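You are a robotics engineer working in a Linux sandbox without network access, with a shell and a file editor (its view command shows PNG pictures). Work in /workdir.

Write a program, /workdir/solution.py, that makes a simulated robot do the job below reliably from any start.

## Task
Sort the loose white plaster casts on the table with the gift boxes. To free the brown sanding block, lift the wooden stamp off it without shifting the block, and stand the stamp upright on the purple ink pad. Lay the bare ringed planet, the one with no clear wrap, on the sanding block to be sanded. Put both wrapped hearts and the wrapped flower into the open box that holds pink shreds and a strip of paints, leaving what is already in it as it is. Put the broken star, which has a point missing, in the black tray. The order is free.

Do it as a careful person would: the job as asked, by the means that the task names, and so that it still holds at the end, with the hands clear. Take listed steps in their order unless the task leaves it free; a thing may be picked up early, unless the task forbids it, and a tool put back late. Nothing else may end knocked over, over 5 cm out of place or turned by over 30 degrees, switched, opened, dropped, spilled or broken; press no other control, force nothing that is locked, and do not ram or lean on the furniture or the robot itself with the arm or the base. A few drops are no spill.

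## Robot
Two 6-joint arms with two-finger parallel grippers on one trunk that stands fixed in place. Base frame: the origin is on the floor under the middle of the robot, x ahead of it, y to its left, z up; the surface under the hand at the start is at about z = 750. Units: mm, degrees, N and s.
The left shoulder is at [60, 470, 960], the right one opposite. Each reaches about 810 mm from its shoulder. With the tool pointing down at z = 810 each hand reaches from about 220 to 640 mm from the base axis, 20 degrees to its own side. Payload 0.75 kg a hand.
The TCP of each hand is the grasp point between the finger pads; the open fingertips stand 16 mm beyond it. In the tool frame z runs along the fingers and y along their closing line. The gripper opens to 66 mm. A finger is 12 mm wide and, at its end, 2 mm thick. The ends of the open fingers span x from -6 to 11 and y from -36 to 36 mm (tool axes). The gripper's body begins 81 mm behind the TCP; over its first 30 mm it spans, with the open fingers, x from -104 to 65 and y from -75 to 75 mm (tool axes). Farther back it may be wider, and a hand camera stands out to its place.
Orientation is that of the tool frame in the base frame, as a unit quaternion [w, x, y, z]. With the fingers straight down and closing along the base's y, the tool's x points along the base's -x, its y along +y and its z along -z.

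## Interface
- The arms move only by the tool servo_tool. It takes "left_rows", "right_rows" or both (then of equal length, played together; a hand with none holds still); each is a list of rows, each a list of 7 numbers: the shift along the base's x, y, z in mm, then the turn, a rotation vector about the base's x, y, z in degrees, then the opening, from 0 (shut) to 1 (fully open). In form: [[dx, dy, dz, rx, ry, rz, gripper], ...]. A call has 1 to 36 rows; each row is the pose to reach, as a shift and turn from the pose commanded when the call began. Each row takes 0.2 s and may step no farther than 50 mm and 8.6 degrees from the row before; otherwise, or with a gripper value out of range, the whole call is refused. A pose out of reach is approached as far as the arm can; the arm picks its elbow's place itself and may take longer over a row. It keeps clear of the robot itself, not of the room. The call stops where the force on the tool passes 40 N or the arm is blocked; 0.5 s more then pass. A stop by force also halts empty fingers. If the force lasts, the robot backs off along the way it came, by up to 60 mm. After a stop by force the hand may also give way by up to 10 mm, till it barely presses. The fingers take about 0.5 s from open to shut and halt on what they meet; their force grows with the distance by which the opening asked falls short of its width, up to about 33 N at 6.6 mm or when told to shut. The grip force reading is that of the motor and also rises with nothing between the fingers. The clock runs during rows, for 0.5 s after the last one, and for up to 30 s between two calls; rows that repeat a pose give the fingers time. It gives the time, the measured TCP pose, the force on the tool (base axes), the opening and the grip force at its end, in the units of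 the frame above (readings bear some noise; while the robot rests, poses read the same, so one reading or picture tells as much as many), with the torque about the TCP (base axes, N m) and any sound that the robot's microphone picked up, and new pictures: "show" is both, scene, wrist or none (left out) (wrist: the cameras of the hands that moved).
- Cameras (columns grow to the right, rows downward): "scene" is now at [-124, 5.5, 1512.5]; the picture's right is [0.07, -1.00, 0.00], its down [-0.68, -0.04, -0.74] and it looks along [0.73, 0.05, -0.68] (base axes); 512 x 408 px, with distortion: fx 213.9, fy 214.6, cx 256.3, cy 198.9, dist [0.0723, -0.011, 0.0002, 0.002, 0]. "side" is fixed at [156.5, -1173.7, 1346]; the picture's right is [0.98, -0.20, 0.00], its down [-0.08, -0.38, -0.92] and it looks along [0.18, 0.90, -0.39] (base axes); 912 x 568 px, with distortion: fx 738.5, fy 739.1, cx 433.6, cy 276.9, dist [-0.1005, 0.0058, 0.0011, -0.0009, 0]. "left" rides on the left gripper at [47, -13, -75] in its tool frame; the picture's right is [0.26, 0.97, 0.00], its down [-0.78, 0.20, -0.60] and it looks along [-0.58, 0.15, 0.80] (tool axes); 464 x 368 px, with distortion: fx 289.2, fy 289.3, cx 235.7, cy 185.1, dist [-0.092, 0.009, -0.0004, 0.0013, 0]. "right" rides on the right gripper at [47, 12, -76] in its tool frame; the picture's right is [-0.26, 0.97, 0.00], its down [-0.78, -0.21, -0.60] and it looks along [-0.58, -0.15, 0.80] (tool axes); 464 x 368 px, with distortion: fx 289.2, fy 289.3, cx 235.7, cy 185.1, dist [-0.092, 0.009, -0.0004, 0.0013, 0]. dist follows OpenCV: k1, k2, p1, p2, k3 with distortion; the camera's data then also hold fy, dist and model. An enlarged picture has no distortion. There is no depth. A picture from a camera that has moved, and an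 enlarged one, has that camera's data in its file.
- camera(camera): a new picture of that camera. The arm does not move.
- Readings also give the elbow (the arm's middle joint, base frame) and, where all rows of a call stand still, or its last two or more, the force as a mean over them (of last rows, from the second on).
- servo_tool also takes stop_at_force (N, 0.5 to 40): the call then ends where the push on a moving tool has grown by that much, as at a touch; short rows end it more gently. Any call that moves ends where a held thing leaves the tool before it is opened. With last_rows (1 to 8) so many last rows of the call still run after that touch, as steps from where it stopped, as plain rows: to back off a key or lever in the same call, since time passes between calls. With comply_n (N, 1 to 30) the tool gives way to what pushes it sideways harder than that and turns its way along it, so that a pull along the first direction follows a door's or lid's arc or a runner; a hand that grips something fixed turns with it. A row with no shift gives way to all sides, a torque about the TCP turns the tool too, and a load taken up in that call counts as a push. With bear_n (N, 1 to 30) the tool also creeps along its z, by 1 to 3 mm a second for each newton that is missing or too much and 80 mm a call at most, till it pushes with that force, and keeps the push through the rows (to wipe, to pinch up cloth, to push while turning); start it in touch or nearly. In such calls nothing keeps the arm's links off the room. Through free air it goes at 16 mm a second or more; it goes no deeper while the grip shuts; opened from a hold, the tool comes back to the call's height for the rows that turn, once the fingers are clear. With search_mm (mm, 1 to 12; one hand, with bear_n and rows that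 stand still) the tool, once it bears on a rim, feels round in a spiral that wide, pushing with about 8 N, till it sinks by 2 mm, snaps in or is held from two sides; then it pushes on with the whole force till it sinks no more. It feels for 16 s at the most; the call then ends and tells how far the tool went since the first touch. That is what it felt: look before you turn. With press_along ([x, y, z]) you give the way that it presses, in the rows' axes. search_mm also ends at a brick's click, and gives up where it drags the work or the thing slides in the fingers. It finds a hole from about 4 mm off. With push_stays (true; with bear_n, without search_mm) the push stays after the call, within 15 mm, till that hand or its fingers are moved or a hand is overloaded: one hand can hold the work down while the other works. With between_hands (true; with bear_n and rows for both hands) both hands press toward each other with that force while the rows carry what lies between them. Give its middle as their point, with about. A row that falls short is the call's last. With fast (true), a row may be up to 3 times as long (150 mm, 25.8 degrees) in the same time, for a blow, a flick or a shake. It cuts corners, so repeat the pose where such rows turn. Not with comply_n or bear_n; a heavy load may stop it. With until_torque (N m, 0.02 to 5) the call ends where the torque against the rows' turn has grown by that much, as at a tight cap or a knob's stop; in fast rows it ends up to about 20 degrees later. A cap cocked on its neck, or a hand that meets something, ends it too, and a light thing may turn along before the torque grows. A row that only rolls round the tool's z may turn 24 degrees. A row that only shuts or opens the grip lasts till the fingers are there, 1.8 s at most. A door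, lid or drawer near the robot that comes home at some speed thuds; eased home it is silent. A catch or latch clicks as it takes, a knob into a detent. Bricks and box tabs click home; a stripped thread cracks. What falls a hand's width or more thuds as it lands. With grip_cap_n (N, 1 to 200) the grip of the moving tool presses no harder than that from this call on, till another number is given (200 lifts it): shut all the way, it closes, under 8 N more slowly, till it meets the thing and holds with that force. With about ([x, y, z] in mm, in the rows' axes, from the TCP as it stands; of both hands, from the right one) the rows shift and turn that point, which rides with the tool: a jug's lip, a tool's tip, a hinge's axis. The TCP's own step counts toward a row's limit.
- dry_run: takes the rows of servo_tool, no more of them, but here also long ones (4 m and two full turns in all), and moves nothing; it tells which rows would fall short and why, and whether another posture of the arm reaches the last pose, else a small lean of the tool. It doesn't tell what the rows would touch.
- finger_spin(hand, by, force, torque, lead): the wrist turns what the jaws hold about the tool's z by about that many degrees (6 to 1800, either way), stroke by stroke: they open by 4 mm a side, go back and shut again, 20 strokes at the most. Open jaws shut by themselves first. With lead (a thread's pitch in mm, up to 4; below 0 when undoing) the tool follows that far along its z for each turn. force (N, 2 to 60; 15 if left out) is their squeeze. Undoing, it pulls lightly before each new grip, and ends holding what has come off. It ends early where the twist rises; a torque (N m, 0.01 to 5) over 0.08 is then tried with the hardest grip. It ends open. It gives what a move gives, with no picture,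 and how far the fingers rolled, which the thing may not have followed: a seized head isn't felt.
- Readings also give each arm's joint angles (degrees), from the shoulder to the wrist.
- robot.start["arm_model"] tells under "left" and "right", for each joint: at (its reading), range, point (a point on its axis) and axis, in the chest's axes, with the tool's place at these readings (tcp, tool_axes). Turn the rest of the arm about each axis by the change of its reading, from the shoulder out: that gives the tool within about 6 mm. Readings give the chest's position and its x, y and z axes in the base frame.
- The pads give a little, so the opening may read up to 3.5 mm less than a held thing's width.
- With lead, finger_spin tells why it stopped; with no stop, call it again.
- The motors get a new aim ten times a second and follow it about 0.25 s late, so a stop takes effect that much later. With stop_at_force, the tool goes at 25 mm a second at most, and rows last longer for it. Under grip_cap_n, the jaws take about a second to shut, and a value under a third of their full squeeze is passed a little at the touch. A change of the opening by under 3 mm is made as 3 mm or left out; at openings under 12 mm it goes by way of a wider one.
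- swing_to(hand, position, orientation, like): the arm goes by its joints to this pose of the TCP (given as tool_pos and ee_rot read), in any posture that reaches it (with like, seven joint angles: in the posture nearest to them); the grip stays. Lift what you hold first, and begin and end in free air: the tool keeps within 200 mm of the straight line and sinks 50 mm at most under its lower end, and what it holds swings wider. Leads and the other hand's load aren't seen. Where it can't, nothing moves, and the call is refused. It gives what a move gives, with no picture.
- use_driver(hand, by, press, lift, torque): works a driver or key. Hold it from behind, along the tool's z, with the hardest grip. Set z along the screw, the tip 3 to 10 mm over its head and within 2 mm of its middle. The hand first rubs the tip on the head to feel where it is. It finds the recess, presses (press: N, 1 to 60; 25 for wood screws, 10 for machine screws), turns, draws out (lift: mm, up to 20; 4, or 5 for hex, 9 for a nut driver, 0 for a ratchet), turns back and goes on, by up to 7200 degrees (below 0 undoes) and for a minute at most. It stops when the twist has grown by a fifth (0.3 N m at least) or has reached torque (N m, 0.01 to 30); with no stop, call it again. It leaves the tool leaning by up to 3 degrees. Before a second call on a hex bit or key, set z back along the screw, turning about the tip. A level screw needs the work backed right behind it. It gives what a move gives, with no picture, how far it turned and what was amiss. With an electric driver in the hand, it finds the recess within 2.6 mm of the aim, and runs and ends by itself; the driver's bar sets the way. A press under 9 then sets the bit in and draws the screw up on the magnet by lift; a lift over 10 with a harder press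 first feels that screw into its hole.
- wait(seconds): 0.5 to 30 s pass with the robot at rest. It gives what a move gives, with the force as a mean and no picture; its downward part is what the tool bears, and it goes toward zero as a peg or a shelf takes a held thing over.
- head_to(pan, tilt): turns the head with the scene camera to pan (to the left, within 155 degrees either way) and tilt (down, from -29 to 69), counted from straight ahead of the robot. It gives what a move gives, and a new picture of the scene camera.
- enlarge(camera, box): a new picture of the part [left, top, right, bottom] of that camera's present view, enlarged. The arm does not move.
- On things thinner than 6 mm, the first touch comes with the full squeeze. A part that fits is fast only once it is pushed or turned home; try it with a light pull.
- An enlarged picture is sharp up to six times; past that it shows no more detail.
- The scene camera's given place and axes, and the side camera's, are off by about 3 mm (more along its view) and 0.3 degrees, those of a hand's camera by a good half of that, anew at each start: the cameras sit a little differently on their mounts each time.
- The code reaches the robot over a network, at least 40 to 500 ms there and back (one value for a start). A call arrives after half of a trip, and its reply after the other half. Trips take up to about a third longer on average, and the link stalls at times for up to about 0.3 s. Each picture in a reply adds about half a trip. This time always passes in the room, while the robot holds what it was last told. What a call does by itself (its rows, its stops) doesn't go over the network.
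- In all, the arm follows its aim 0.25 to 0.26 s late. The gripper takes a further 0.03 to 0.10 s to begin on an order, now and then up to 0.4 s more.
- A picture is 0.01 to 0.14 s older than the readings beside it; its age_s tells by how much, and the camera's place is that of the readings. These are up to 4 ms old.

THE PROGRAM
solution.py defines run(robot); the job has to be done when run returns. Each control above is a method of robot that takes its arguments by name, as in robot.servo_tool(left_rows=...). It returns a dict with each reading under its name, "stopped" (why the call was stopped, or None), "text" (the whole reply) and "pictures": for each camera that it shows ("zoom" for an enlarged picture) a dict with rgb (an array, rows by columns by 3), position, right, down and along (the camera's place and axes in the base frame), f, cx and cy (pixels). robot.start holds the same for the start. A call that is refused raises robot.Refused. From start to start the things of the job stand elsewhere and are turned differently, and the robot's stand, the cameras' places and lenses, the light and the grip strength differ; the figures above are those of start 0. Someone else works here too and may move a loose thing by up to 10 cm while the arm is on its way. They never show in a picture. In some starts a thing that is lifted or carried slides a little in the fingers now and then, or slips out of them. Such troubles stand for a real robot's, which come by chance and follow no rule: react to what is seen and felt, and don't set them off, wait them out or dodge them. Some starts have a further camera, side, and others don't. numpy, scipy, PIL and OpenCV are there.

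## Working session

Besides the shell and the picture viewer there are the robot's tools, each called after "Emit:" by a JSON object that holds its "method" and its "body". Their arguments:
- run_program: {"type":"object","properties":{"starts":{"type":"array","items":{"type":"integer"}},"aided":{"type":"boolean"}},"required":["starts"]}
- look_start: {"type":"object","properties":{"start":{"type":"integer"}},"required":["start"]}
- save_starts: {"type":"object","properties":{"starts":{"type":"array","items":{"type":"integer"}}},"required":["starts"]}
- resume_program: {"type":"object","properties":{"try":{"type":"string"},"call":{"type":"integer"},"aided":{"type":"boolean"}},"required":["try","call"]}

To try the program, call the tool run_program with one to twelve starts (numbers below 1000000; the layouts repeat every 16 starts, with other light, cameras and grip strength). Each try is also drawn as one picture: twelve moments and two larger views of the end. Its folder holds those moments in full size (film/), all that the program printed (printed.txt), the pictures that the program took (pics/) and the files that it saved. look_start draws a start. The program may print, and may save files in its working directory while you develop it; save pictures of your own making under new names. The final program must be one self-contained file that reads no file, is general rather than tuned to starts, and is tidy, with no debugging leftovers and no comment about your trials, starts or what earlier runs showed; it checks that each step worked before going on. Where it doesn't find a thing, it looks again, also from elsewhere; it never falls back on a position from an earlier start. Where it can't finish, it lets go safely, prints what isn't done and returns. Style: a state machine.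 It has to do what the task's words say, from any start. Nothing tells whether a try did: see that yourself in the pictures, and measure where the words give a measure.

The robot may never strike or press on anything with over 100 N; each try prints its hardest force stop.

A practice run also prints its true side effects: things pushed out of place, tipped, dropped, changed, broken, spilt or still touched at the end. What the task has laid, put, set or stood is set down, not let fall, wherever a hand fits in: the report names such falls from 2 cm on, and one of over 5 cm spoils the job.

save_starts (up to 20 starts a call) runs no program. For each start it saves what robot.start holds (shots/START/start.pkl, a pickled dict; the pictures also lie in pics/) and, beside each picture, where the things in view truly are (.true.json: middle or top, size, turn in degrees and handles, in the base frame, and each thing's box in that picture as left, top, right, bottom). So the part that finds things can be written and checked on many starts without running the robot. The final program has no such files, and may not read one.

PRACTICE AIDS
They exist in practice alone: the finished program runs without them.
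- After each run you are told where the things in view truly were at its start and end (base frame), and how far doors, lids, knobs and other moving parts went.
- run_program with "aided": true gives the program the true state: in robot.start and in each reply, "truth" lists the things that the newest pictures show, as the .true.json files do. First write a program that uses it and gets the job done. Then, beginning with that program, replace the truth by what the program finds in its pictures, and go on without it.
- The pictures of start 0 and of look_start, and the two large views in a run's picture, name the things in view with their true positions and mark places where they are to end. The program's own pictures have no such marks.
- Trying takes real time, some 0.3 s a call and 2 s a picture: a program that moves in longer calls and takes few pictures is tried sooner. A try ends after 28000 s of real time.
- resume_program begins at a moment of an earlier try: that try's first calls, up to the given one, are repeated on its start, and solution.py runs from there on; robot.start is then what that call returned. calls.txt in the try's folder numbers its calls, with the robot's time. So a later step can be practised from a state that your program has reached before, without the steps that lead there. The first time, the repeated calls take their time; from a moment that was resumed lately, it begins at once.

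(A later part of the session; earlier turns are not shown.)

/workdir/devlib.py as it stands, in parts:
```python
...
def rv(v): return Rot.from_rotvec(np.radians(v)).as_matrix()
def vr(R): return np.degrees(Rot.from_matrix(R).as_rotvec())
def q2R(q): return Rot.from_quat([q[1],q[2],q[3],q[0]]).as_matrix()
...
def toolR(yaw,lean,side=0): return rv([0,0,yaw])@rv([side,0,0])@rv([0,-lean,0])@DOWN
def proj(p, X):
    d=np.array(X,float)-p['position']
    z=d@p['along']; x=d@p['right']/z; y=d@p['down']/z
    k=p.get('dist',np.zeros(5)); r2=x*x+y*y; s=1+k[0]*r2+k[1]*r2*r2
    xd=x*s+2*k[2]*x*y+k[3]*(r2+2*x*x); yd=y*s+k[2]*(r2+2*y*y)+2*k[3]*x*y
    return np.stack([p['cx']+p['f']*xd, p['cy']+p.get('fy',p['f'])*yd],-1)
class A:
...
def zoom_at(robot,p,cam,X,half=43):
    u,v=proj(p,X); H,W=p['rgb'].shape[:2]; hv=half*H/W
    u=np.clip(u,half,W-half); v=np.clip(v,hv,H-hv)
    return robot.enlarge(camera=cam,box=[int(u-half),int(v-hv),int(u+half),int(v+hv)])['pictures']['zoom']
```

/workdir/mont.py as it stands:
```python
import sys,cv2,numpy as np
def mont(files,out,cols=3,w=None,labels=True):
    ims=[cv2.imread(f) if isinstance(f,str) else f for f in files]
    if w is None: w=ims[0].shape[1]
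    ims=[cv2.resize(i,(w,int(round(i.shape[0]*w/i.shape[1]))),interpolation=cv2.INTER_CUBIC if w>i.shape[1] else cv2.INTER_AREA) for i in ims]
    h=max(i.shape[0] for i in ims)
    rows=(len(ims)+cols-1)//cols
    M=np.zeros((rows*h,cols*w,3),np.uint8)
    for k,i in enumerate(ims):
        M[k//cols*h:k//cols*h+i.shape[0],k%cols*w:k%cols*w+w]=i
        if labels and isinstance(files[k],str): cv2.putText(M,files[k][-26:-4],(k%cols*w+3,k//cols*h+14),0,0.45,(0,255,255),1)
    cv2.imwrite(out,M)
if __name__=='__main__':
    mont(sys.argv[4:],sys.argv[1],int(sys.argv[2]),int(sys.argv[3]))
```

```bash
cd /workdir; cat > an1.py <<'E'
from devlib import *
from mont import mont
D=pickle.load(open('runs/003_start0/log.pkl','rb'))
mont([z['rgb'][...,::-1] for z in D['Z2'][0::2]+D['Z2'][1::2]],'v/a.png',3,520)
W=[e['r']['pictures'][e['side']]['rgb'][...,::-1] for e in D['log'] if e['r']['pictures']]
mont(W[3:],'v/b.png',4,400)
np.set_printoptions(precision=1,suppress=True,linewidth=200)
def ik(side,p,R):
    sg=1 if side=='left' else -1
    w=p-200*R[:,2]-np.array([60,470*sg,960]); az=np.arctan2(w[1],w[0]); r=np.hypot(w[0],w[1]); h=w[2]
    a=305.85;b=300; d=np.hypot(r,h)
    e=np.arctan2(h,r)+np.arccos((a*a+d*d-b*b)/(2*a*d)); q2=90-np.degrees(e)-11.22
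    f=np.arctan2(h-a*np.sin(e),r-a*np.cos(e)); q3=90-np.degrees(f)-q2
    F=rv([0,0,np.degrees(az)])@rv([0,-np.degrees(f),0]); M=F.T@R
    z=M[:,2]; q5=np.degrees(np.arccos(z[0])); q4=np.degrees(np.arctan2(z[1],-z[2]))
    N=(rv([q4,0,0])@rv([0,q5,0])).T@M
    q6=np.degrees(np.arctan2(N[2,1],N[1,1]))
    return np.array([-sg*np.degrees(az),q2,q3,-sg*q4,q5,-sg*q6])
prev={}
for e in D['log']:
    s=e['side'];r=e['r']; q=np.delete(r[s+'_joint angles'],2); qc=ik(s,e['cp'],e['cR'])
    qm=ik(s,np.array(r[s+'_tool_pos']),q2R(r[s+'_ee_rot']))
    print(s[0],e['cp'],'dp',r[s+'_tool_pos']-e['cp'],'dq',q-qc,'step',qc-prev.get(s,qc),'F',np.array(r[s+'_force']), 'chk%.1f'%abs(qm-q).max())
    prev[s]=qc
E
python3 an1.py
```

```text
r [ 300. -330. 1037.] dp [2.8 2.2 4.4] dq [-0.   0.7 -1.4  0.3  0.8 -0.2] step [0. 0. 0. 0. 0. 0.] F [12.3  7.7  4.2] chk0.1
r [ 330. -330.  900.] dp [-0.1  1.  13.9] dq [-0.1 -2.1 -0.4  0.4  1.3 -0.4] step [ -2.8  13.5  13.6  -0.1 -27.1  -2.7] F [1.  1.4 7.2] chk0.1
l [ 300.  230. 1020.] dp [ 3.4 -2.4 -3.6] dq [ 0.1  1.2 -0.6 -0.4 -0.1  0.1] step [0. 0. 0. 0. 0. 0.] F [10.6 -9.9  1.4] chk0.1
l [ 280.  480. 1020.] dp [ 3.2 -2.   2.3] dq [-0.1  0.6 -0.9  0.8  0.3 -0.4] step [-47.2 -22.7  21.5  -0.4   1.1 -47.2] F [12.1  1.   2.4] chk0.1
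r [ 330. -330.  900.] dp [-0.2  0.5 10.6] dq [-0.  -1.6 -0.4  0.2  1.3 -0.4] step [-0.2 -0.4  0.5  0.3 -0.8 -0.3] F [3.7 2.1 6.4] chk0.2
r [ 330. -330.  900.] dp [-3.3 -2.   6.8] dq [-0.9 -0.8 -0.4  1.4  2.1 -1.3] step [  0.   0.   0.   0.   0. -90.] F [-9.2 -3.2 -1. ] chk0.1
r [ 330. -330.  900.] dp [-0.3 -0.6  4.3] dq [-0.7 -0.9 -0.2  2.1  0.1 -2.8] step [ 12.1 -11.5  18.9 -37.3 -25.8 131.1] F [10.1  5.6 -3.1] chk0.1
r [ 340. -330.  880.] dp [-5.  -3.5  6.9] dq [-0.2 -2.4  1.   1.3  0.6 -1.9] step [-3.9  5.7 -2.8  7.6 -1.8 -9.2] F [-11.2  -5.7   1. ] chk0.1
r [ 340. -330.  860.] dp [ 0.5 -0.3 11.4] dq [-0.5 -2.5  0.   2.5  0.6 -3.2] step [ 0.   3.5  1.5 -5.  -4.2  5.7] F [0.3 2.3 7.6] chk0.2
r [ 340. -330.  840.] dp [ 0.9 -0.9 12. ] dq [-0.6 -2.6  0.2  3.   0.4 -3.8] step [ 0.   3.8  1.2 -7.1 -3.9  7.7] F [1.4 1.4 7.4] chk0.2
r [ 340. -330.  820.] dp [ 1.2 -1.2 11.3] dq [-0.7 -2.6  0.4  3.2 -0.  -3.9] step [  0.    4.2   0.9 -10.1  -3.4  10.8] F [0.6 1.7 6.7] chk0.3
r [ 340. -330.  800.] dp [ 1.7 -1.9 11.4] dq [-0.8 -2.7  0.5  2.9 -0.2 -3.5] step [  0.    4.4   0.5 -14.   -2.6  14.7] F [1.9 1.4 4.6] chk0.3
r [ 340. -330.  820.] dp [-5.6 -5.6 -2.3] dq [-0.7 -0.4  1.1  2.  -0.5 -3. ] step [  0.   -4.4  -0.5  14.    2.6 -14.7] F [  0.9  -3.2 -10.1] chk0.1
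r [ 340. -330.  840.] dp [-6.2 -5.9 -3.4] dq [-0.7 -0.4  1.2  1.5 -0.4 -2.5] step [  0.   -4.2  -0.9  10.1   3.4 -10.8] F [  0.7  -1.1 -10.5] chk0.3
r [ 340. -330.  860.] dp [-6.4 -5.  -2.9] dq [-0.5 -0.6  1.1  1.5 -0.1 -2.1] step [ 0.  -3.8 -1.2  7.1  3.9 -7.7] F [  1.8  -2.  -11. ] chk0.2
r [ 340. -330.  880.] dp [-5.8 -4.6 -3.3] dq [-0.4 -0.4  1.1  1.2 -0.1 -1.7] step [ 0.  -3.5 -1.5  5.   4.2 -5.7] F [  2.1  -1.2 -11.6] chk0.1
r [ 340. -330.  900.] dp [-6.2 -4.1 -3. ] dq [-0.3 -0.5  1.   1.1  0.2 -1.3] step [ 0.  -3.1 -1.8  3.6  4.3 -4.3] F [  1.8  -0.7 -11.5] chk0.2
r [ 340. -330.  880.] dp [-1.2 -0.5 11.3] dq [-0.2 -2.5  0.2  1.9  0.7 -2.4] step [ 0.   3.1  1.8 -3.6 -4.3  4.3] F [0.1 2.1 8. ] chk0.1
r [ 340. -330.  870.] dp [-0.6  0.4 11.1] dq [-0.2 -2.4  0.1  2.   0.6 -2.5] step [ 0.   1.7  0.8 -2.3 -2.1  2.6] F [0.6 2.3 8.1] chk0.2
r [ 340. -330.  865.] dp [-0.5  0.  10.4] dq [-0.3 -2.4  0.1  2.   0.5 -2.5] step [ 0.   0.9  0.4 -1.3 -1.   1.5] F [0.3 1.9 7.7] chk0.2
r [ 340. -330.  860.] dp [-0.4  0.  10.7] dq [-0.3 -2.4  0.1  2.1  0.6 -2.6] step [ 0.   0.9  0.3 -1.4 -1.   1.6] F [0.8 0.2 6.9] chk0.2
r [ 340. -330.  858.] dp [-0.3 -0.2 10.7] dq [-0.4 -2.4  0.2  2.2  0.4 -2.9] step [ 0.   0.4  0.1 -0.6 -0.4  0.7] F [-0.4  3.4  8.4] chk0.2
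r [ 340. -330.  856.] dp [-0.5 -0.5 10.6] dq [-0.4 -2.5  0.2  2.3  0.4 -3. ] step [ 0.   0.4  0.1 -0.6 -0.4  0.7] F [0.4 2.7 8.1] chk0.3
r [ 340. -330.  854.] dp [-0.3 -0.8 11. ] dq [-0.4 -2.5  0.2  2.3  0.5 -3. ] step [ 0.   0.4  0.1 -0.6 -0.4  0.7] F [0.7 1.3 8.6] chk0.1
r [ 340. -320.  854.] dp [-3.6 -4.2  6.6] dq [-0.7 -2.4  1.1  2.  -0.1 -2.7] step [ 1.9  1.  -1.2 -0.4  0.9  2. ] F [-9.4 -9.2  1.8] chk0.1
r [ 340. -310.  854.] dp [-3.4 -4.2  6.6] dq [-0.7 -2.3  1.1  1.7 -0.2 -2.4] step [ 1.8  1.  -1.2 -0.3  0.9  1.8] F [-9.5 -9.2  0.8] chk0.3
r [ 340. -300.  854.] dp [-4.5 -4.8  6.5] dq [-0.5 -2.4  1.5  1.4 -0.1 -1.9] step [ 1.7  1.  -1.3 -0.2  0.9  1.6] F [-7.9 -8.2  1.3] chk0.1
r [ 340. -290.  854.] dp [-4.9 -4.   6.1] dq [-0.2 -2.4  1.4  1.  -0.2 -1.4] step [ 1.6  1.  -1.4 -0.   0.9  1.4] F [ -8.3 -10.4   1.8] chk0.1
r [ 340. -300.  854.] dp [-3.8 -0.4  4. ] dq [ 0.3 -1.2  0.5  1.1  0.6 -1.2] step [-1.6 -1.   1.4  0.  -0.9 -1.4] F [ 7.6  9.3 -2.5] chk0.1
r [ 340. -310.  854.] dp [-3.9 -0.9  1.5] dq [ 0.2 -0.7  0.3  1.4  0.6 -1.6] step [-1.7 -1.   1.3  0.2 -0.9 -1.6] F [10.2  9.9 -6.1] chk0.4
r [ 340. -320.  854.] dp [-3.3 -0.6  1.9] dq [ 0.1 -0.7  0.2  1.7  0.7 -1.9] step [-1.8 -1.   1.2  0.3 -0.9 -1.8] F [ 9.3  9.5 -6. ] chk0.1
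r [ 340. -330.  854.] dp [-3.3 -0.5  1.9] dq [ 0.1 -0.8  0.2  1.9  0.7 -2.1] step [-1.9 -1.   1.2  0.4 -0.9 -2. ] F [10.5  8.4 -6.4] chk0.1
r [ 340. -340.  854.] dp [-3.1 -1.2  1.6] dq [-0.1 -0.7  0.2  2.   0.5 -2.5] step [-2.  -0.9  1.1  0.6 -0.9 -2.3] F [10.6  9.1 -6.2] chk0.2
r [ 350. -340.  854.] dp [-6.8 -4.2  4.3] dq [-0.3 -2.1  1.4  2.   0.3 -2.6] step [-1.3  1.4 -1.7  1.  -0.2 -2.2] F [-8.4 -3.9  0.2] chk0.4
r [ 360. -340.  854.] dp [-5.8 -3.4  6.4] dq [-0.3 -2.4  1.3  2.1  0.4 -2.6] step [-1.2  1.4 -1.7  1.1 -0.2 -2.2] F [-12.1  -4.7   2.9] chk0.1
r [ 370. -340.  854.] dp [-6.2 -3.6  5.9] dq [-0.4 -2.3  1.3  2.1  0.3 -2.7] step [-1.1  1.3 -1.7  1.1 -0.1 -2.2] F [-11.3  -3.4   3.1] chk0.2
r [ 380. -340.  854.] dp [-6.2 -3.4  5.7] dq [-0.3 -2.2  1.3  2.   0.2 -2.4] step [-1.1  1.3 -1.8  1.2 -0.  -2.1] F [-11.5  -4.6   3.6] chk0.2
r [ 370. -340.  854.] dp [-1.1 -3.1  2.4] dq [-0.9 -0.8  0.2  2.6  0.3 -3.4] step [ 1.1 -1.3  1.8 -1.2  0.   2.1] F [10.5  5.  -1.5] chk0.2
r [ 360. -340.  854.] dp [-2.2 -2.7  0.8] dq [-0.7 -0.5  0.3  2.4  0.2 -2.9] step [ 1.1 -1.3  1.7 -1.1  0.1  2.2] F [13.6  6.1 -5.6] chk0.2
r [ 350. -340.  854.] dp [-1.8 -2.2  0.6] dq [-0.6 -0.4  0.3  2.2  0.  -2.8] step [ 1.2 -1.4  1.7 -1.1  0.2  2.2] F [13.1  5.5 -6. ] chk0.2
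r [ 340. -340.  854.] dp [-1.5 -2.2  1.2] dq [-0.8 -0.7  0.3  2.3 -0.1 -3. ] step [ 1.3 -1.4  1.7 -1.   0.2  2.2] F [13.4  6.3 -6.8] chk0.1
r [ 330. -340.  854.] dp [-0.9 -2.   2.6] dq [-0.7 -0.9  0.2  2.6  0.1 -3.3] step [ 1.4 -1.4  1.6 -0.9  0.3  2.2] F [12.3  6.3 -7.1] chk0.4
r [ 350. -270.  900.] dp [-3.3 -4.1  5.5] dq [-0.3 -1.9  1.1  0.5 -0.1 -1.2] step [  9.2   2.8 -15.4   8.4  14.2  -2.3] F [-8.5 -9.6 -0.1] chk0.1
r [ 350. -270.  850.] dp [ 0.7  0.4 11. ] dq [-0.2 -2.   0.   1.2  0.4 -1.6] step [ 0.   7.3  3.5 -8.9 -9.1 10.7] F [1.7 2.4 6.6] chk0.2
r [ 350. -270.  810.] dp [ 1.3  0.6 10.3] dq [-0.1 -2.   0.3  1.   0.2 -1.3] step [  0.    7.    1.5 -12.2  -6.2  13.5] F [0.9 2.2 6.8] chk0.2
r [ 350. -270.  850.] dp [-6.8 -3.9 -4.4] dq [-0.6  0.1  0.5  2.8  1.5 -3.3] step [ -11.3   -9.8    2.3   60.3   -6.2 -105.5] F [ -1.1   0.7 -11.9] chk0.3
r [ 350. -270.  850.] dp [-2.  -4.2  6.1] dq [ 0.2 -1.7  1.3 -1.1  0.1  0.2] step [ 15.6  10.4 -15.4 -43.9  33.9 127.6] F [ -7.2 -10.6   0.9] chk0.1
r [ 350. -270.  850.] dp [-4.5 -3.3 -3.3] dq [-0.1 -0.   0.9  0.1 -0.1 -0.4] step [-10.4  -4.4   2.6  23.7 -10.1 -66.1] F [ 2.6  4.3 -9.2] chk0.1
r [ 350. -270.  850.] dp [-0.9 -1.3  3.2] dq [-0.4 -1.   0.4  0.7 -0.6 -0.8] step [ 13.   -2.4  16.4 -70.1  -9.8  76.6] F [ 6.4  6.1 -2.1] chk0.2
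l [300. 500. 950.] dp [ 0.5 -2.   2.3] dq [-0.4  0.3 -0.7  1.3  1.3 -1.3] step [ -8.6  -8.9  23.4   7.  -39.4 -12.4] F [11.1  0.1  2. ] chk0.2
l [345. 500. 900.] dp [-4.3 -0.4  4.4] dq [-0.9 -1.5  0.3  2.1  1.5 -2.4] step [  2.4  16.6  -0.6   1.1 -16.2   0.2] F [-9.1 -1.2  0.7] chk0.2
l [345. 500. 850.] dp [-0.2 -0.3  9. ] dq [-0.8 -1.9 -0.2  3.1  1.8 -3.7] step [  0.    9.5   4.4   6.9 -13.6  -7.4] F [0.9 1.4 7.7] chk0.2
l [345. 500. 810.] dp [ 1.  -1.5  7. ] dq [-0.6 -1.6  0.  -1.3  1.7  0.3] step [  0.    9.7   2.   43.3 -10.1 -43.7] F [-0.4  1.1  1.5] chk0.3
l [345. 500. 850.] dp [ -2.8   0.2 -33.6] dq [ -13.3    6.3    2.   103.4  -17.3 -135.4] step [  14.3   -8.4   -0.8 -115.5   16.   153.5] F [11.8  0.6 -3.4] chk2.8
l [345. 500. 850.] dp [ -3.   -1.7 -28. ] dq [ -2.2  10.9  -7.   -8.7   9.5 -17.6] step [ -27.7    2.4   -2.8  113.2    8.3 -187.8] F [-8.6 -4.9  2.7] chk0.1
l [345. 500. 850.] dp [ -1.6  -0.8 -31.6] dq [-10.9  10.9  -5.  -46.3  10.9  12.1] step [ 11.1  -4.   11.6  90.6 -16.  -55.2] F [ 9.4  6.8 -7.4] chk0.2
```

View /workdir/v/a.png

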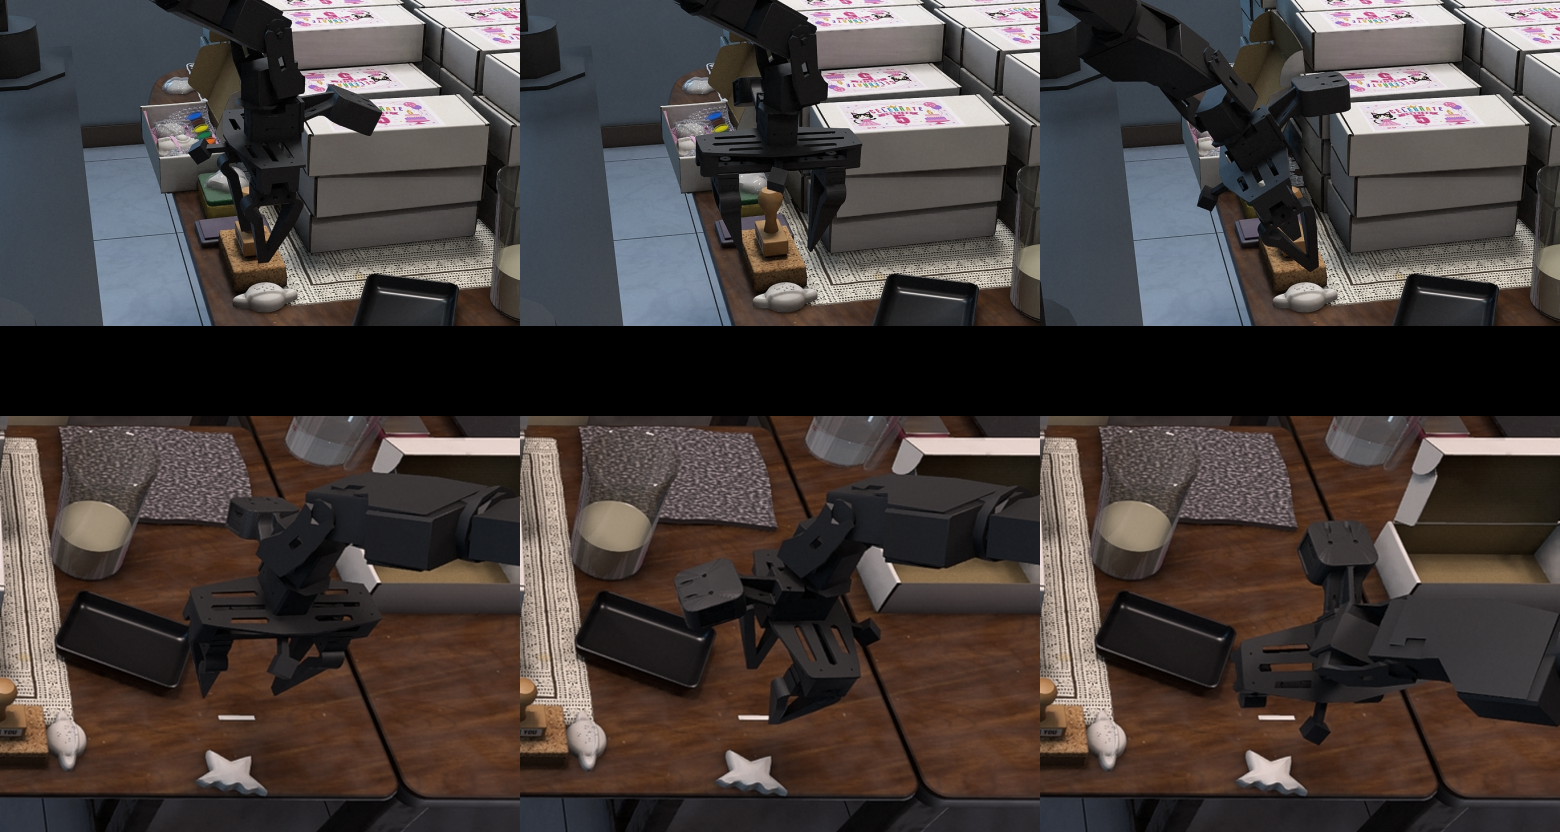

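View /workdir/v/b.png

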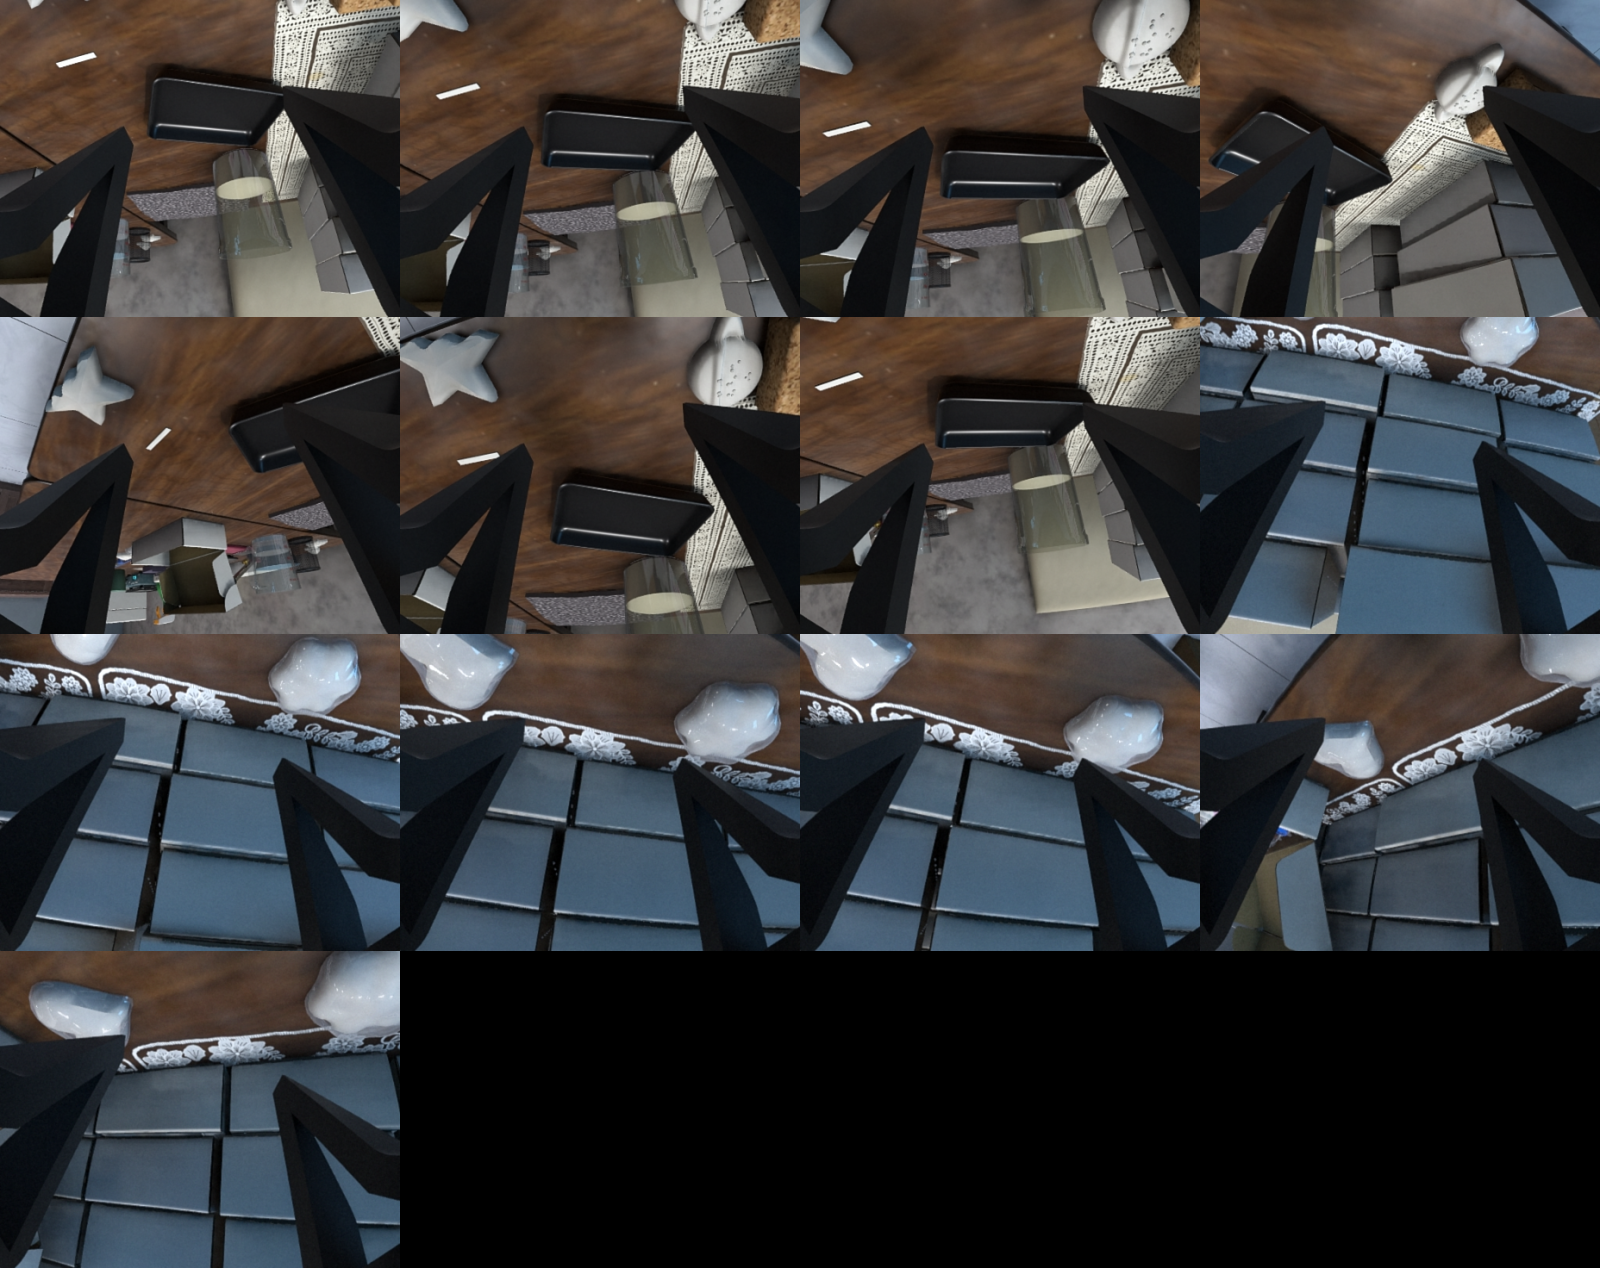

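```bash
cd /workdir; cat > reg0.py <<'E'
from devlib import *
from scipy.optimize import least_squares
def camR(p): return np.stack([p['right'],p['down'],p['along']],1)
def withpose(p,c,R):
    q=dict(p); q['position']=c; q['right'],q['down'],q['along']=R.T; return q
def ortho(p,xs,ys,z,img=None):
    X=np.stack([*np.meshgrid(xs,ys,indexing='ij'),np.full((len(xs),len(ys)),z)],-1)
    uv=proj(p,X).astype(np.float32); d=X-p['position']; zz=d@p['along']
    H,W=p['rgb'].shape[:2]
    ok=(zz>1)&(uv[...,0]>1)&(uv[...,0]<W-2)&(uv[...,1]>1)&(uv[...,1]<H-2)&(np.hypot(d@p['right'],d@p['down'])<1.35*zz)
    return cv2.remap(p['rgb'] if img is None else img,uv[...,0],uv[...,1],cv2.INTER_LINEAR)*(ok[...,None] if img is None else ok),ok
def hp(g,ok,s=5):
    g=np.log(g.astype(np.float32).mean(-1)+12); m=ok.astype(np.float32)
    b=lambda a,s: cv2.GaussianBlur(a*m,(0,0),s)/(cv2.GaussianBlur(m,(0,0),s)+1e-6)
    h=(b(g,0.9)-b(g,s)); return (h/np.sqrt(b(h*h,6)+0.015**2)*m).astype(np.float32)
XS=np.arange(250,680,1.);YS=np.arange(-640,680,1.)
def mosaic(Z):
    M=np.zeros((len(XS),len(YS),3),np.uint8);OK=np.zeros(M.shape[:2],bool)
    for z in Z:
        o,ok=ortho(z,XS,YS,750.5); M[ok]=o[ok]; OK|=ok
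    return M,OK
def register(p,Mh,OK,verbose=False):
    c=p['position'].copy();R=camR(p); rng=np.random.default_rng(0)
    for S in (30,8,3):
        q=withpose(p,c,R); o,ok=ortho(q,XS,YS,750.5); h=hp(o,ok); P=[];U=[];r=11
        good=cv2.erode((ok&OK).astype(np.uint8),np.ones((2*r+1,2*r+1)))
        for i in range(S+r,len(XS)-S-r-1,8):
            for j in range(S+r,len(YS)-S-r-1,8):
                if not good[i,j] or np.hypot(XS[i]-c[0],YS[j]-c[1])>260: continue
                t=h[i-r:i+r+1,j-r:j+r+1]
                m=cv2.matchTemplate(Mh[i-r-S:i+r+S+1,j-r-S:j+r+S+1],t,cv2.TM_CCOEFF_NORMED)
                a,b=np.unravel_index(m.argmax(),m.shape)
                if m[a,b]<0.6 or min(a,b)==0 or max(a,b)==2*S: continue
                da=0.5*(m[a-1,b]-m[a+1,b])/(m[a-1,b]-2*m[a,b]+m[a+1,b]); db=0.5*(m[a,b-1]-m[a,b+1])/(m[a,b-1]-2*m[a,b]+m[a,b+1])
                P.append([XS[i]+a-S+da,YS[j]+b-S+db,750.5]);U.append(proj(q,[XS[i],YS[j],750.5]))
        if len(P)<8: return None
        P=np.array(P);U=np.array(U);K=np.array([[p['f'],0,p['cx']],[0,p.get('fy',p['f']),p['cy']],[0,0,1]])
        okk,rvec,tvec,inl=cv2.solvePnPRansac(P,U,K,p.get('dist',np.zeros(5)),iterationsCount=2000,reprojectionError=3 if S>10 else 1.5,flags=cv2.SOLVEPNP_P3P)
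        if not okk: return None
        inl=inl[:,0]
        def res(x): return (proj(withpose(p,c+x[:3],rv(x[3:])@R),P[inl])-U[inl]).ravel()
        s=least_squares(res,np.zeros(6)); c=c+s.x[:3];R=rv(s.x[3:])@R
    return c,R,len(inl),len(P),np.sqrt(np.mean(s.fun**2)),P[inl]
if __name__=='__main__':
    np.set_printoptions(precision=1,suppress=True,linewidth=200)
    D=pickle.load(open('runs/003_start0/log.pkl','rb'))
    M,OK=mosaic(D['Z']);Mh=hp(M,OK)
    cv2.imwrite('v/a.png',np.vstack([M[::-1,::-1,::-1],np.repeat(np.clip(128+50*Mh[::-1,::-1,None],0,255).astype(np.uint8),3,2)]))
    for e in D['log']:
        if not e['r']['pictures']: continue
        s=e['side'];r=e['r'];p=r['pictures'][s]; o=register(p,Mh,OK)
        if o is None: print('fail'); continue
        c,R,n,N,rms,_=o; dR=R@camR(p).T; t=np.array(r[s+'_tool_pos']); Rt=q2R(r[s+'_ee_rot'])
        tt=c+dR@(t-p['position'])
        print(s[0],t,np.delete(r[s+'_joint angles'],2),'dTCP',tt-t,'dR',vr(dR),'tool',Rt.T@vr(dR),n,N,'%.2f'%rms)
E
python3 reg0.py
```

```text
r [ 329.8 -329.5  910.6] [ 27.4  -3.2 123.7   0.2  58.7  27. ] dTCP [-5.3  0.6 -1.8] dR [-0.5  0.8  1.9] tool [ 0.5  0.8 -1.9] 384 454 0.31
r [ 326.7 -332.   906.8] [ 26.5  -2.4 123.7   1.4  59.5 -63.9] dTCP [-5.7  1.9 -0.8] dR [-0.9  0.5  1.4] tool [-0.5  0.9 -1.4] 173 225 0.42
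r [ 329.7 -330.6  904.3] [ 38.8 -14.  142.8 -35.2  31.7  65.7] dTCP [-2.3 -1.  -3.9] dR [-2.2  0.5  1. ] tool [ 1.4  0.6 -2. ] 388 420 0.31
r [ 346.7 -274.1  905.5] [ 43.9  -4.2 130.5 -28.1  37.9  63.5] dTCP [-2.6 -1.8 -4.2] dR [-2.1  0.5  1.1] tool [ 1.4  0.5 -1.9] 406 457 0.26
r [ 350.7 -269.6  861. ] [ 44.    3.  132.9 -36.3  29.3  73.7] dTCP [-2.  -2.2 -2.6] dR [-2.2  0.2  1. ] tool [ 1.5  0.3 -1.9] 350 373 0.35
r [ 351.3 -269.4  820.3] [ 44.1  10.  134.7 -48.7  22.9  87.6] dTCP [-1.7 -3.5 -1.5] dR [-1.9  0.1  1.3] tool [ 1.1  0.1 -2. ] 242 294 0.41
r [ 343.2 -273.9  845.6] [ 32.3   2.3 137.2  13.4  18.  -19.9] dTCP [-4.1  0.5 -4. ] dR [-1.5  0.1  1.5] tool [ 0.4  1.  -1.8] 292 328 0.37
r [ 348.  -274.2  856.1] [ 48.7  11.  122.6 -34.4  50.5 111.2] dTCP [-1.8 -1.1 -1.9] dR [-2.   1.2  1.3] tool [ 1.5 -0.4 -2.2] 283 332 0.35
r [ 345.5 -273.3  846.7] [ 38.    8.2 124.8  -9.4  40.2  44.5] dTCP [-3.8 -0.9 -2.3] dR [-1.3  0.8  1.7] tool [ 1.   0.8 -1.9] 257 355 0.39
r [ 349.1 -271.3  853.2] [ 50.7   4.9 140.7 -78.9  30.  120.7] dTCP [ 0.7 -2.2 -2.1] dR [-2.6 -0.1  0.3] tool [ 1.8 -0.1 -1.9] 286 315 0.33
l [340.7 499.6 904.4] [ -9.4 -19.4 145.6   9.8  29.5 -16.9] dTCP [-0.8  1.   2.4] dR [ 2.3 -0.6 -3. ] tool [-0.9 -0.5  3.7] 211 234 0.23
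l [344.8 499.7 859. ] [ -9.3 -10.3 149.5  17.7  16.2 -25.6] dTCP [1.4 0.1 3.7] dR [ 2.1  0.2 -3.4] tool [-0.4  0.3  4. ] 251 295 0.35
l [346.  498.5 817. ] [ -9.1  -0.3 151.7  56.6   5.9 -65.3] dTCP [ 0.  -1.2  1.3] dR [ 2.3  0.1 -3.1] tool [-0.7  0.1  3.8] 173 233 0.44
l [342.2 500.2 816.4] [ -7.5  -0.8 152.8  45.8   2.9 -47.5] dTCP [ 0.5 -2.4  1.8] dR [ 2.3  0.  -2.9] tool [-0.8 -0.1  3.6] 189 238 0.54
l [342.  498.3 822. ] [ -24.2    6.2  141.    46.9   38.  -117.5] dTCP [-2.7  1.9  0.5] dR [ 2.8  0.6 -2.6] tool [0.2 2.7 2.8] 165 204 0.46
l [343.4 499.2 818.4] [ -21.8    2.3  154.6   99.8   23.4 -143. ] dTCP [-3.6 -2.2  0.2] dR [ 2.7  1.4 -3. ] tool [0.3 2.2 3.6] 154 200 0.53/workdir/reg0.py:8: RuntimeWarning: overflow encountered in cast
  uv=proj(p,X).astype(np.float32); d=X-p['position']; zz=d@p['along']
```

View /workdir/v/a.png

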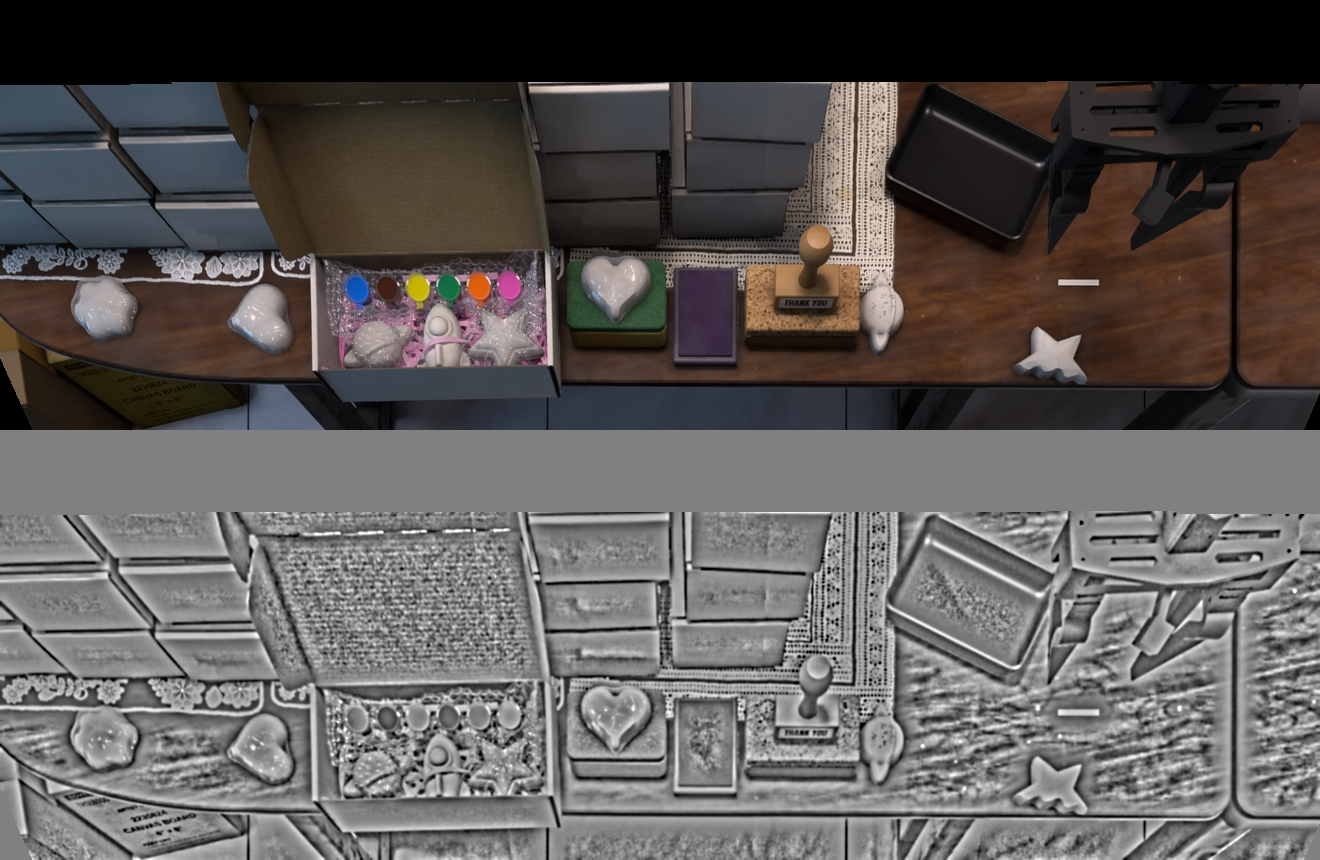

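```bash
cd /workdir; cat >> devlib.py <<'E'
UP=305.85; FORE=300.; HAND=200.; BEND=11.22
TOOL=np.array([[0,0,1.],[0,1,0],[-1,0,0]])
def Rx(a): c,s=np.cos(np.radians(a)),np.sin(np.radians(a)); return np.array([[1,0,0],[0,c,-s],[0,s,c]])
def Ry(a): c,s=np.cos(np.radians(a)),np.sin(np.radians(a)); return np.array([[c,0,s],[0,1,0],[-s,0,c]])
def Rz(a): c,s=np.cos(np.radians(a)),np.sin(np.radians(a)); return np.array([[c,-s,0],[s,c,0],[0,0,1]])
def sh(side): return np.array([60,470. if side=='left' else -470.,960])
def fk(side,q):
    B=Rz(q[0]); e=sh(side)+B@Ry(q[1]+BEND)@[0,0,UP]; F=B@Ry(q[1]+q[2]-90); w=e+F[:,0]*FORE
    R=F@Rx(q[3])@Ry(q[4])@Rx(q[5])@TOOL
    return w+HAND*R[:,2],R
def ik(side,p,R,like=None):
    w=p-HAND*R[:,2]-sh(side); az=np.degrees(np.arctan2(w[1],w[0])); r=np.hypot(w[0],w[1]); h=w[2]; d=np.hypot(r,h)
    e=np.arctan2(h,r)+np.arccos((UP*UP+d*d-FORE*FORE)/(2*UP*d)); q2=90-np.degrees(e)-BEND
    f=np.degrees(np.arctan2(h-UP*np.sin(e),r-UP*np.cos(e))); q3=90-f-q2
    M=(Rz(az)@Ry(-f)).T@R@TOOL.T
    q5=np.degrees(np.arccos(np.clip(M[0,0],-1,1))); q4=np.degrees(np.arctan2(M[1,0],-M[2,0])); q6=np.degrees(np.arctan2(M[0,1],M[0,2]))
    return np.array([az,q2,q3,q4,q5,q6])
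def goq(a,q,g=None,step=30,**kw):
    q0=ik(a.side,a.p,a.R); g=a.g if g is None else g
    n=1
    while True:
        P=[fk(a.side,q0+(q-q0)*k/n) for k in range(n+1)]
        if all(np.linalg.norm(P[k+1][0]-P[k][0])<step and np.linalg.norm(vr(P[k+1][1]@P[k][1].T))<7 for k in range(n)): break
        n+=1
    P=P[1:]
    while P:
        part,P=P[:20],P[20:]
        rows=[[float(x) for x in (*(p-a.p),*vr(R@a.R.T),g)] for p,R in part]
        r=a.r.servo_tool(**{a.side+'_rows':rows},**({} if P else kw))
        a.p,a.R=part[-1]; a.g=g; a.last=r
        a.log.append(dict(side=a.side,cp=a.p,cR=a.R,g=g,r={k:v for k,v in r.items() if k!='truth'}))
        if r['stopped'] or 'short' in r['text']: print('!!',r['stopped'],[l for l in r['text'].split('\n') if 'short' in l])
    return r
def gop(a,p,R,**kw): return goq(a,ik(a.side,np.array(p,float),R),**kw)
E
python3 - <<'E'
from devlib import *
np.set_printoptions(precision=1,suppress=True,linewidth=200)
print(ik('left',np.array([349.4,230.6,991.0]),q2R([-0.004,0,1,0.003])),fk('left',[-39.6,4.71,97.44,0,78.39,-39.52]))
print(ik('right',np.array([340,-98,1037.1]),q2R([-0.004,-0.001,1,-0.005])))
# platform front edge and corners by triangulation
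import pickle
s=pickle.load(open('shots/0/start.pkl','rb'))
cv2.imwrite('v/a.png',cv2.resize(s['pictures']['scene']['rgb'][...,::-1],None,fx=2,fy=2))
for side,p in (('right',[325,-375,850]),('left',[355,420,850]),('left',[366,571,850])):
  for yaw,lean in ((0,0),(0,-15),(180,-15),(135,-10),(-135,-10),(90,0),(-90,0)):
    print(side,p,yaw,lean,ik(side,np.array(p,float),toolR(yaw,lean)))
def ray(p,uv):
    K=np.array([[p['f'],0,p['cx']],[0,p['fy'],p['cy']],[0,0,1]])
    x=cv2.undistortPoints(np.array([[uv]],float),K,p['dist'])[0,0]
    return p['right']*x[0]+p['down']*x[1]+p['along']
for z in (760,780,800,820):
    o=[]
    for c,uv in (('scene',(150,287)),('scene',(400,304)),('side',(295,225)),('side',(335,530))):
        p=s['pictures'][c]; d=ray(p,uv); o.append(p['position']+d*(z-p['position'][2])/d[2])
    print(z,o)
E
```

```text
[-39.6   4.8  97.4  -0.   78.4 -39.6] (array([349.2, 230.7, 991. ]), array([[-1.,  0., -0.],
       [ 0.,  1.,  0.],
       [ 0.,  0., -1.]]))
[53.  22.3 63.4  0.  95.  52.9]
right [325, -375, 850] 0 0 [ 19.7   1.2 132.8   0.   45.9  19.7]
right [325, -375, 850] 0 -15 [ 16.7   9.7 122.7   4.8  62.   13.9]
right [325, -375, 850] 180 -15 [  24.    -5.5  142.9  -12.4   29.3 -145.9]
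right [325, -375, 850] 135 -10 [ 26.4  -0.4 135.7 -14.2  42.3 -98.3]
right [325, -375, 850] -135 -10 [ 16.3  -3.3 139.3   8.3  35.4 145. ]
right [325, -375, 850] 90 0 [ 19.7   1.2 132.8   0.   45.9 -70.3]
right [325, -375, 850] -90 0 [ 19.7   1.2 132.8   0.   45.9 109.7]
left [355, 420, 850] 0 0 [ -9.6   4.  129.1   0.   46.9  -9.6]
left [355, 420, 850] 0 -15 [ -8.2  12.6 118.3  -2.4  63.9  -6.9]
left [355, 420, 850] 180 -15 [-11.6  -3.  140.    6.3  28.4 163.2]
left [355, 420, 850] 135 -10 [  -5.4    0.1  135.1  -10.5   37.5 -132.5]
left [355, 420, 850] -135 -10 [-15.4   1.5 133.2  13.3  41.  109.8]
left [355, 420, 850] 90 0 [ -9.6   4.  129.1   0.   46.9 -99.6]
left [355, 420, 850] -90 0 [ -9.6   4.  129.1   0.   46.9  80.4]
left [366, 571, 850] 0 0 [ 18.3   7.5 124.2   0.   48.3  18.3]
left [366, 571, 850] 0 -15 [ 15.8  15.8 113.3   4.4  65.4  13.4]
left [366, 571, 850] 180 -15 [  21.7    1.1  134.9  -10.9   30.5 -149.6]
left [366, 571, 850] 135 -10 [  24.     5.8  127.4  -13.5   44.  -101.4]
left [366, 571, 850] -135 -10 [ 15.2   3.3 130.9   8.2  37.4 144.1]
left [366, 571, 850] 90 0 [ 18.3   7.5 124.2   0.   48.3 -71.7]
left [366, 571, 850] -90 0 [ 18.3   7.5 124.2   0.   48.3 108.3]
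760 [array([210.8, 404.5, 760. ]), array([ 214.9, -446. ,  760. ]), array([164.2, 568.1, 760. ]), array([ 176.4, -515.7,  760. ])]
780 [array([201.9, 393.9, 780. ]), array([ 205.9, -434. ,  780. ]), array([163.9, 508.7, 780. ]), array([ 175.7, -538.1,  780. ])]
800 [array([193. , 383.3, 800. ]), array([ 196.8, -422. ,  800. ]), array([163.7, 449.2, 800. ]), array([ 175. , -560.6,  800. ])]
820 [array([184.1, 372.7, 820. ]), array([ 187.8, -410. ,  820. ]), array([163.4, 389.8, 820. ]), array([ 174.3, -583.1,  820. ])]
```

View /workdir/shots/0/pics/000_side.png

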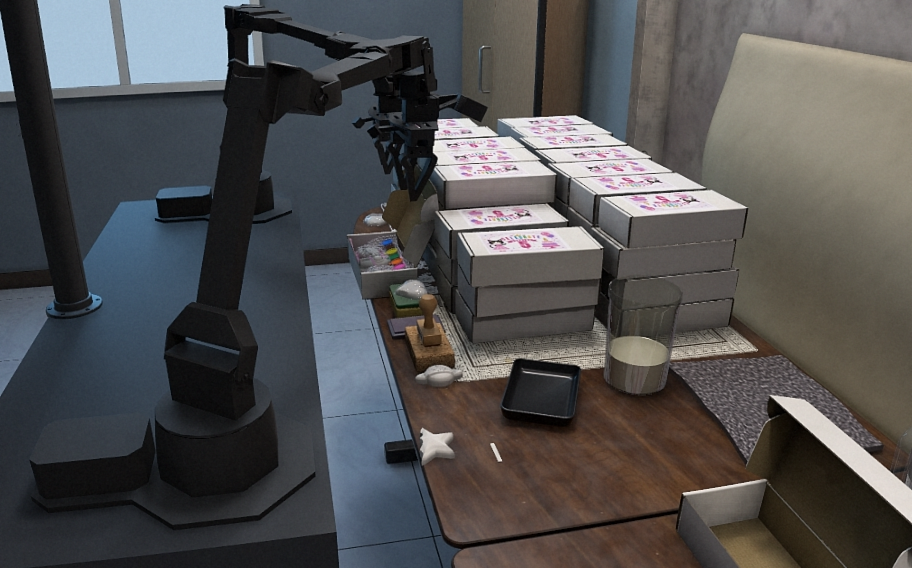

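```bash
cd /workdir; cat > exp2.py <<'E'
def run(robot):
    log=[]
    R=A(robot,'right',log); L=A(robot,'left',log)
    sc=robot.head_to(pan=0,tilt=55)['pictures']['scene']
    sd=robot.start['pictures']['side']
    gop(R,[300,-520,1080],toolR(0,0)); gop(L,[300,520,1080],toolR(0,0))
    Z=[zoom_at(robot,sc,'scene',[430,y,770]) for y in (480,240,0,-240,-480)]
    # hysteresis walk
    rng=np.random.default_rng(1)
    for a,y in ((R,-350),(L,350)):
        for c in ([330,y,900],[390,y*0.2,1010],[300,y*1.4,880],[380,y*1.2,850]):
            c=np.array(c,float)
            gop(a,[330,a.p[1],1030],toolR(0,10)); gop(a,[330,c[1],1030],toolR(0,10)); gop(a,c,toolR(0,15))
            q0=ik(a.side,c,toolR(0,15))
            for k in range(14):
                goq(a,q0+rng.uniform(-1,1,6)*[2,3,3,3,3,3]*(1 if k<10 else 0.4))
            goq(a,ik(a.side,a.p,a.R)); goq(a,ik(a.side,a.p,a.R))
        gop(a,[300,a.p[1],1080],toolR(0,0));gop(a,[300,np.sign(y)*520,1080],toolR(0,0))
    n1=len(log)
    # gripper views
    G=[]
    c=np.array([330,-480,930.]); v=c+[0,0,70]-sd['position']; v/=np.linalg.norm(v)
    side=np.cross(v,[0,0,1]); side/=np.linalg.norm(side); z=np.cross(v,side)
    B=np.stack([np.cross(v,z),v,z],1)
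    for roll,g in ((0,1),(90,1),(90,0.5),(180,1)):
        r=gop(R,c,B@Rz(roll),g=g,show='wrist')
        G.append((r['right_tool_pos'],r['right_ee_rot'],r['right_finger_gap'],r['pictures']['right'],zoom_at(robot,sd,'side',c-60*z,half=190),zoom_at(robot,sd,'side',c-20*z,half=80)))
    n2=len(log)
    T={t['name']+str(int(t['centre'][2]>780)):np.array(t['centre']) for t in robot.start['truth'] if 'centre' in t}
    def look(a,o,yaw,lean,dist,dx=0):
        Rm=toolR(yaw,lean); gop(a,o-dist*Rm[:,2]+dx*Rm[:,0],Rm,show='wrist')
    for name in ('broken plaster star0','plaster planet0'):
        for yaw,lean,d,dx in ((150,-20,90,-25),(90,-5,90,0),(45,20,70,0),(0,30,60,0),(-45,30,60,0)):
            gop(R,[R.p[0],R.p[1],900],R.R) ; look(R,T[name],yaw,lean,d+(30 if 'planet' in name else 0),dx)
    gop(R,[340,-400,950],toolR(0,20))
    for name in ('wrapped plaster flower0','wrapped plaster heart0'):
        gop(L,[330,T[name][1],980],toolR(0,25))
        for yaw,lean,d,dx in ((0,25,60,0),(-40,30,60,0),(20,35,50,0)):
            look(L,T[name],yaw,lean,d,dx)
    gop(L,[300,400,980],toolR(0,25))
    gop(L,[300,400,980],toolR(180,-20))
    for name in ('wrapped plaster flower0','wrapped plaster heart0'):
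        for yaw,lean,d,dx in ((180,-20,90,-10),(180,-10,60,0),(180,-15,30,0)):
            look(L,T[name],yaw,lean,d,dx)
        gop(L,[330,T[name][1],900],L.R)
    gop(L,[330,340,960],L.R)
    look(L,np.array([382,179,795.]),180,-15,110,0)
    look(L,np.array([413,10,795.]),180,-15,110,0)
    pickle.dump(dict(log=log,Z=Z,G=G,sc=sc,n1=n1,n2=n2,start=robot.start),open('log.pkl','wb'))
E
python3 - <<'E'
import json,glob
print([t['name'] for t in json.load(open('/workdir/shots/13/pics/000_scene.true.json'))['things']])
E
cat devlib.py exp2.py > solution.py
```

```text
['stamp', 'ink pad', 'wrapped plaster heart', 'sample box', 'wrapped plaster flower', 'wrapped plaster heart', 'plaster planet', 'sanding block', 'broken plaster star', 'black tray', 'sample box tuck flap', 'sample box lid', 'orange paint pot lid', 'green paint pot lid', 'pink paint pot lid', 'yellow paint pot lid']
```

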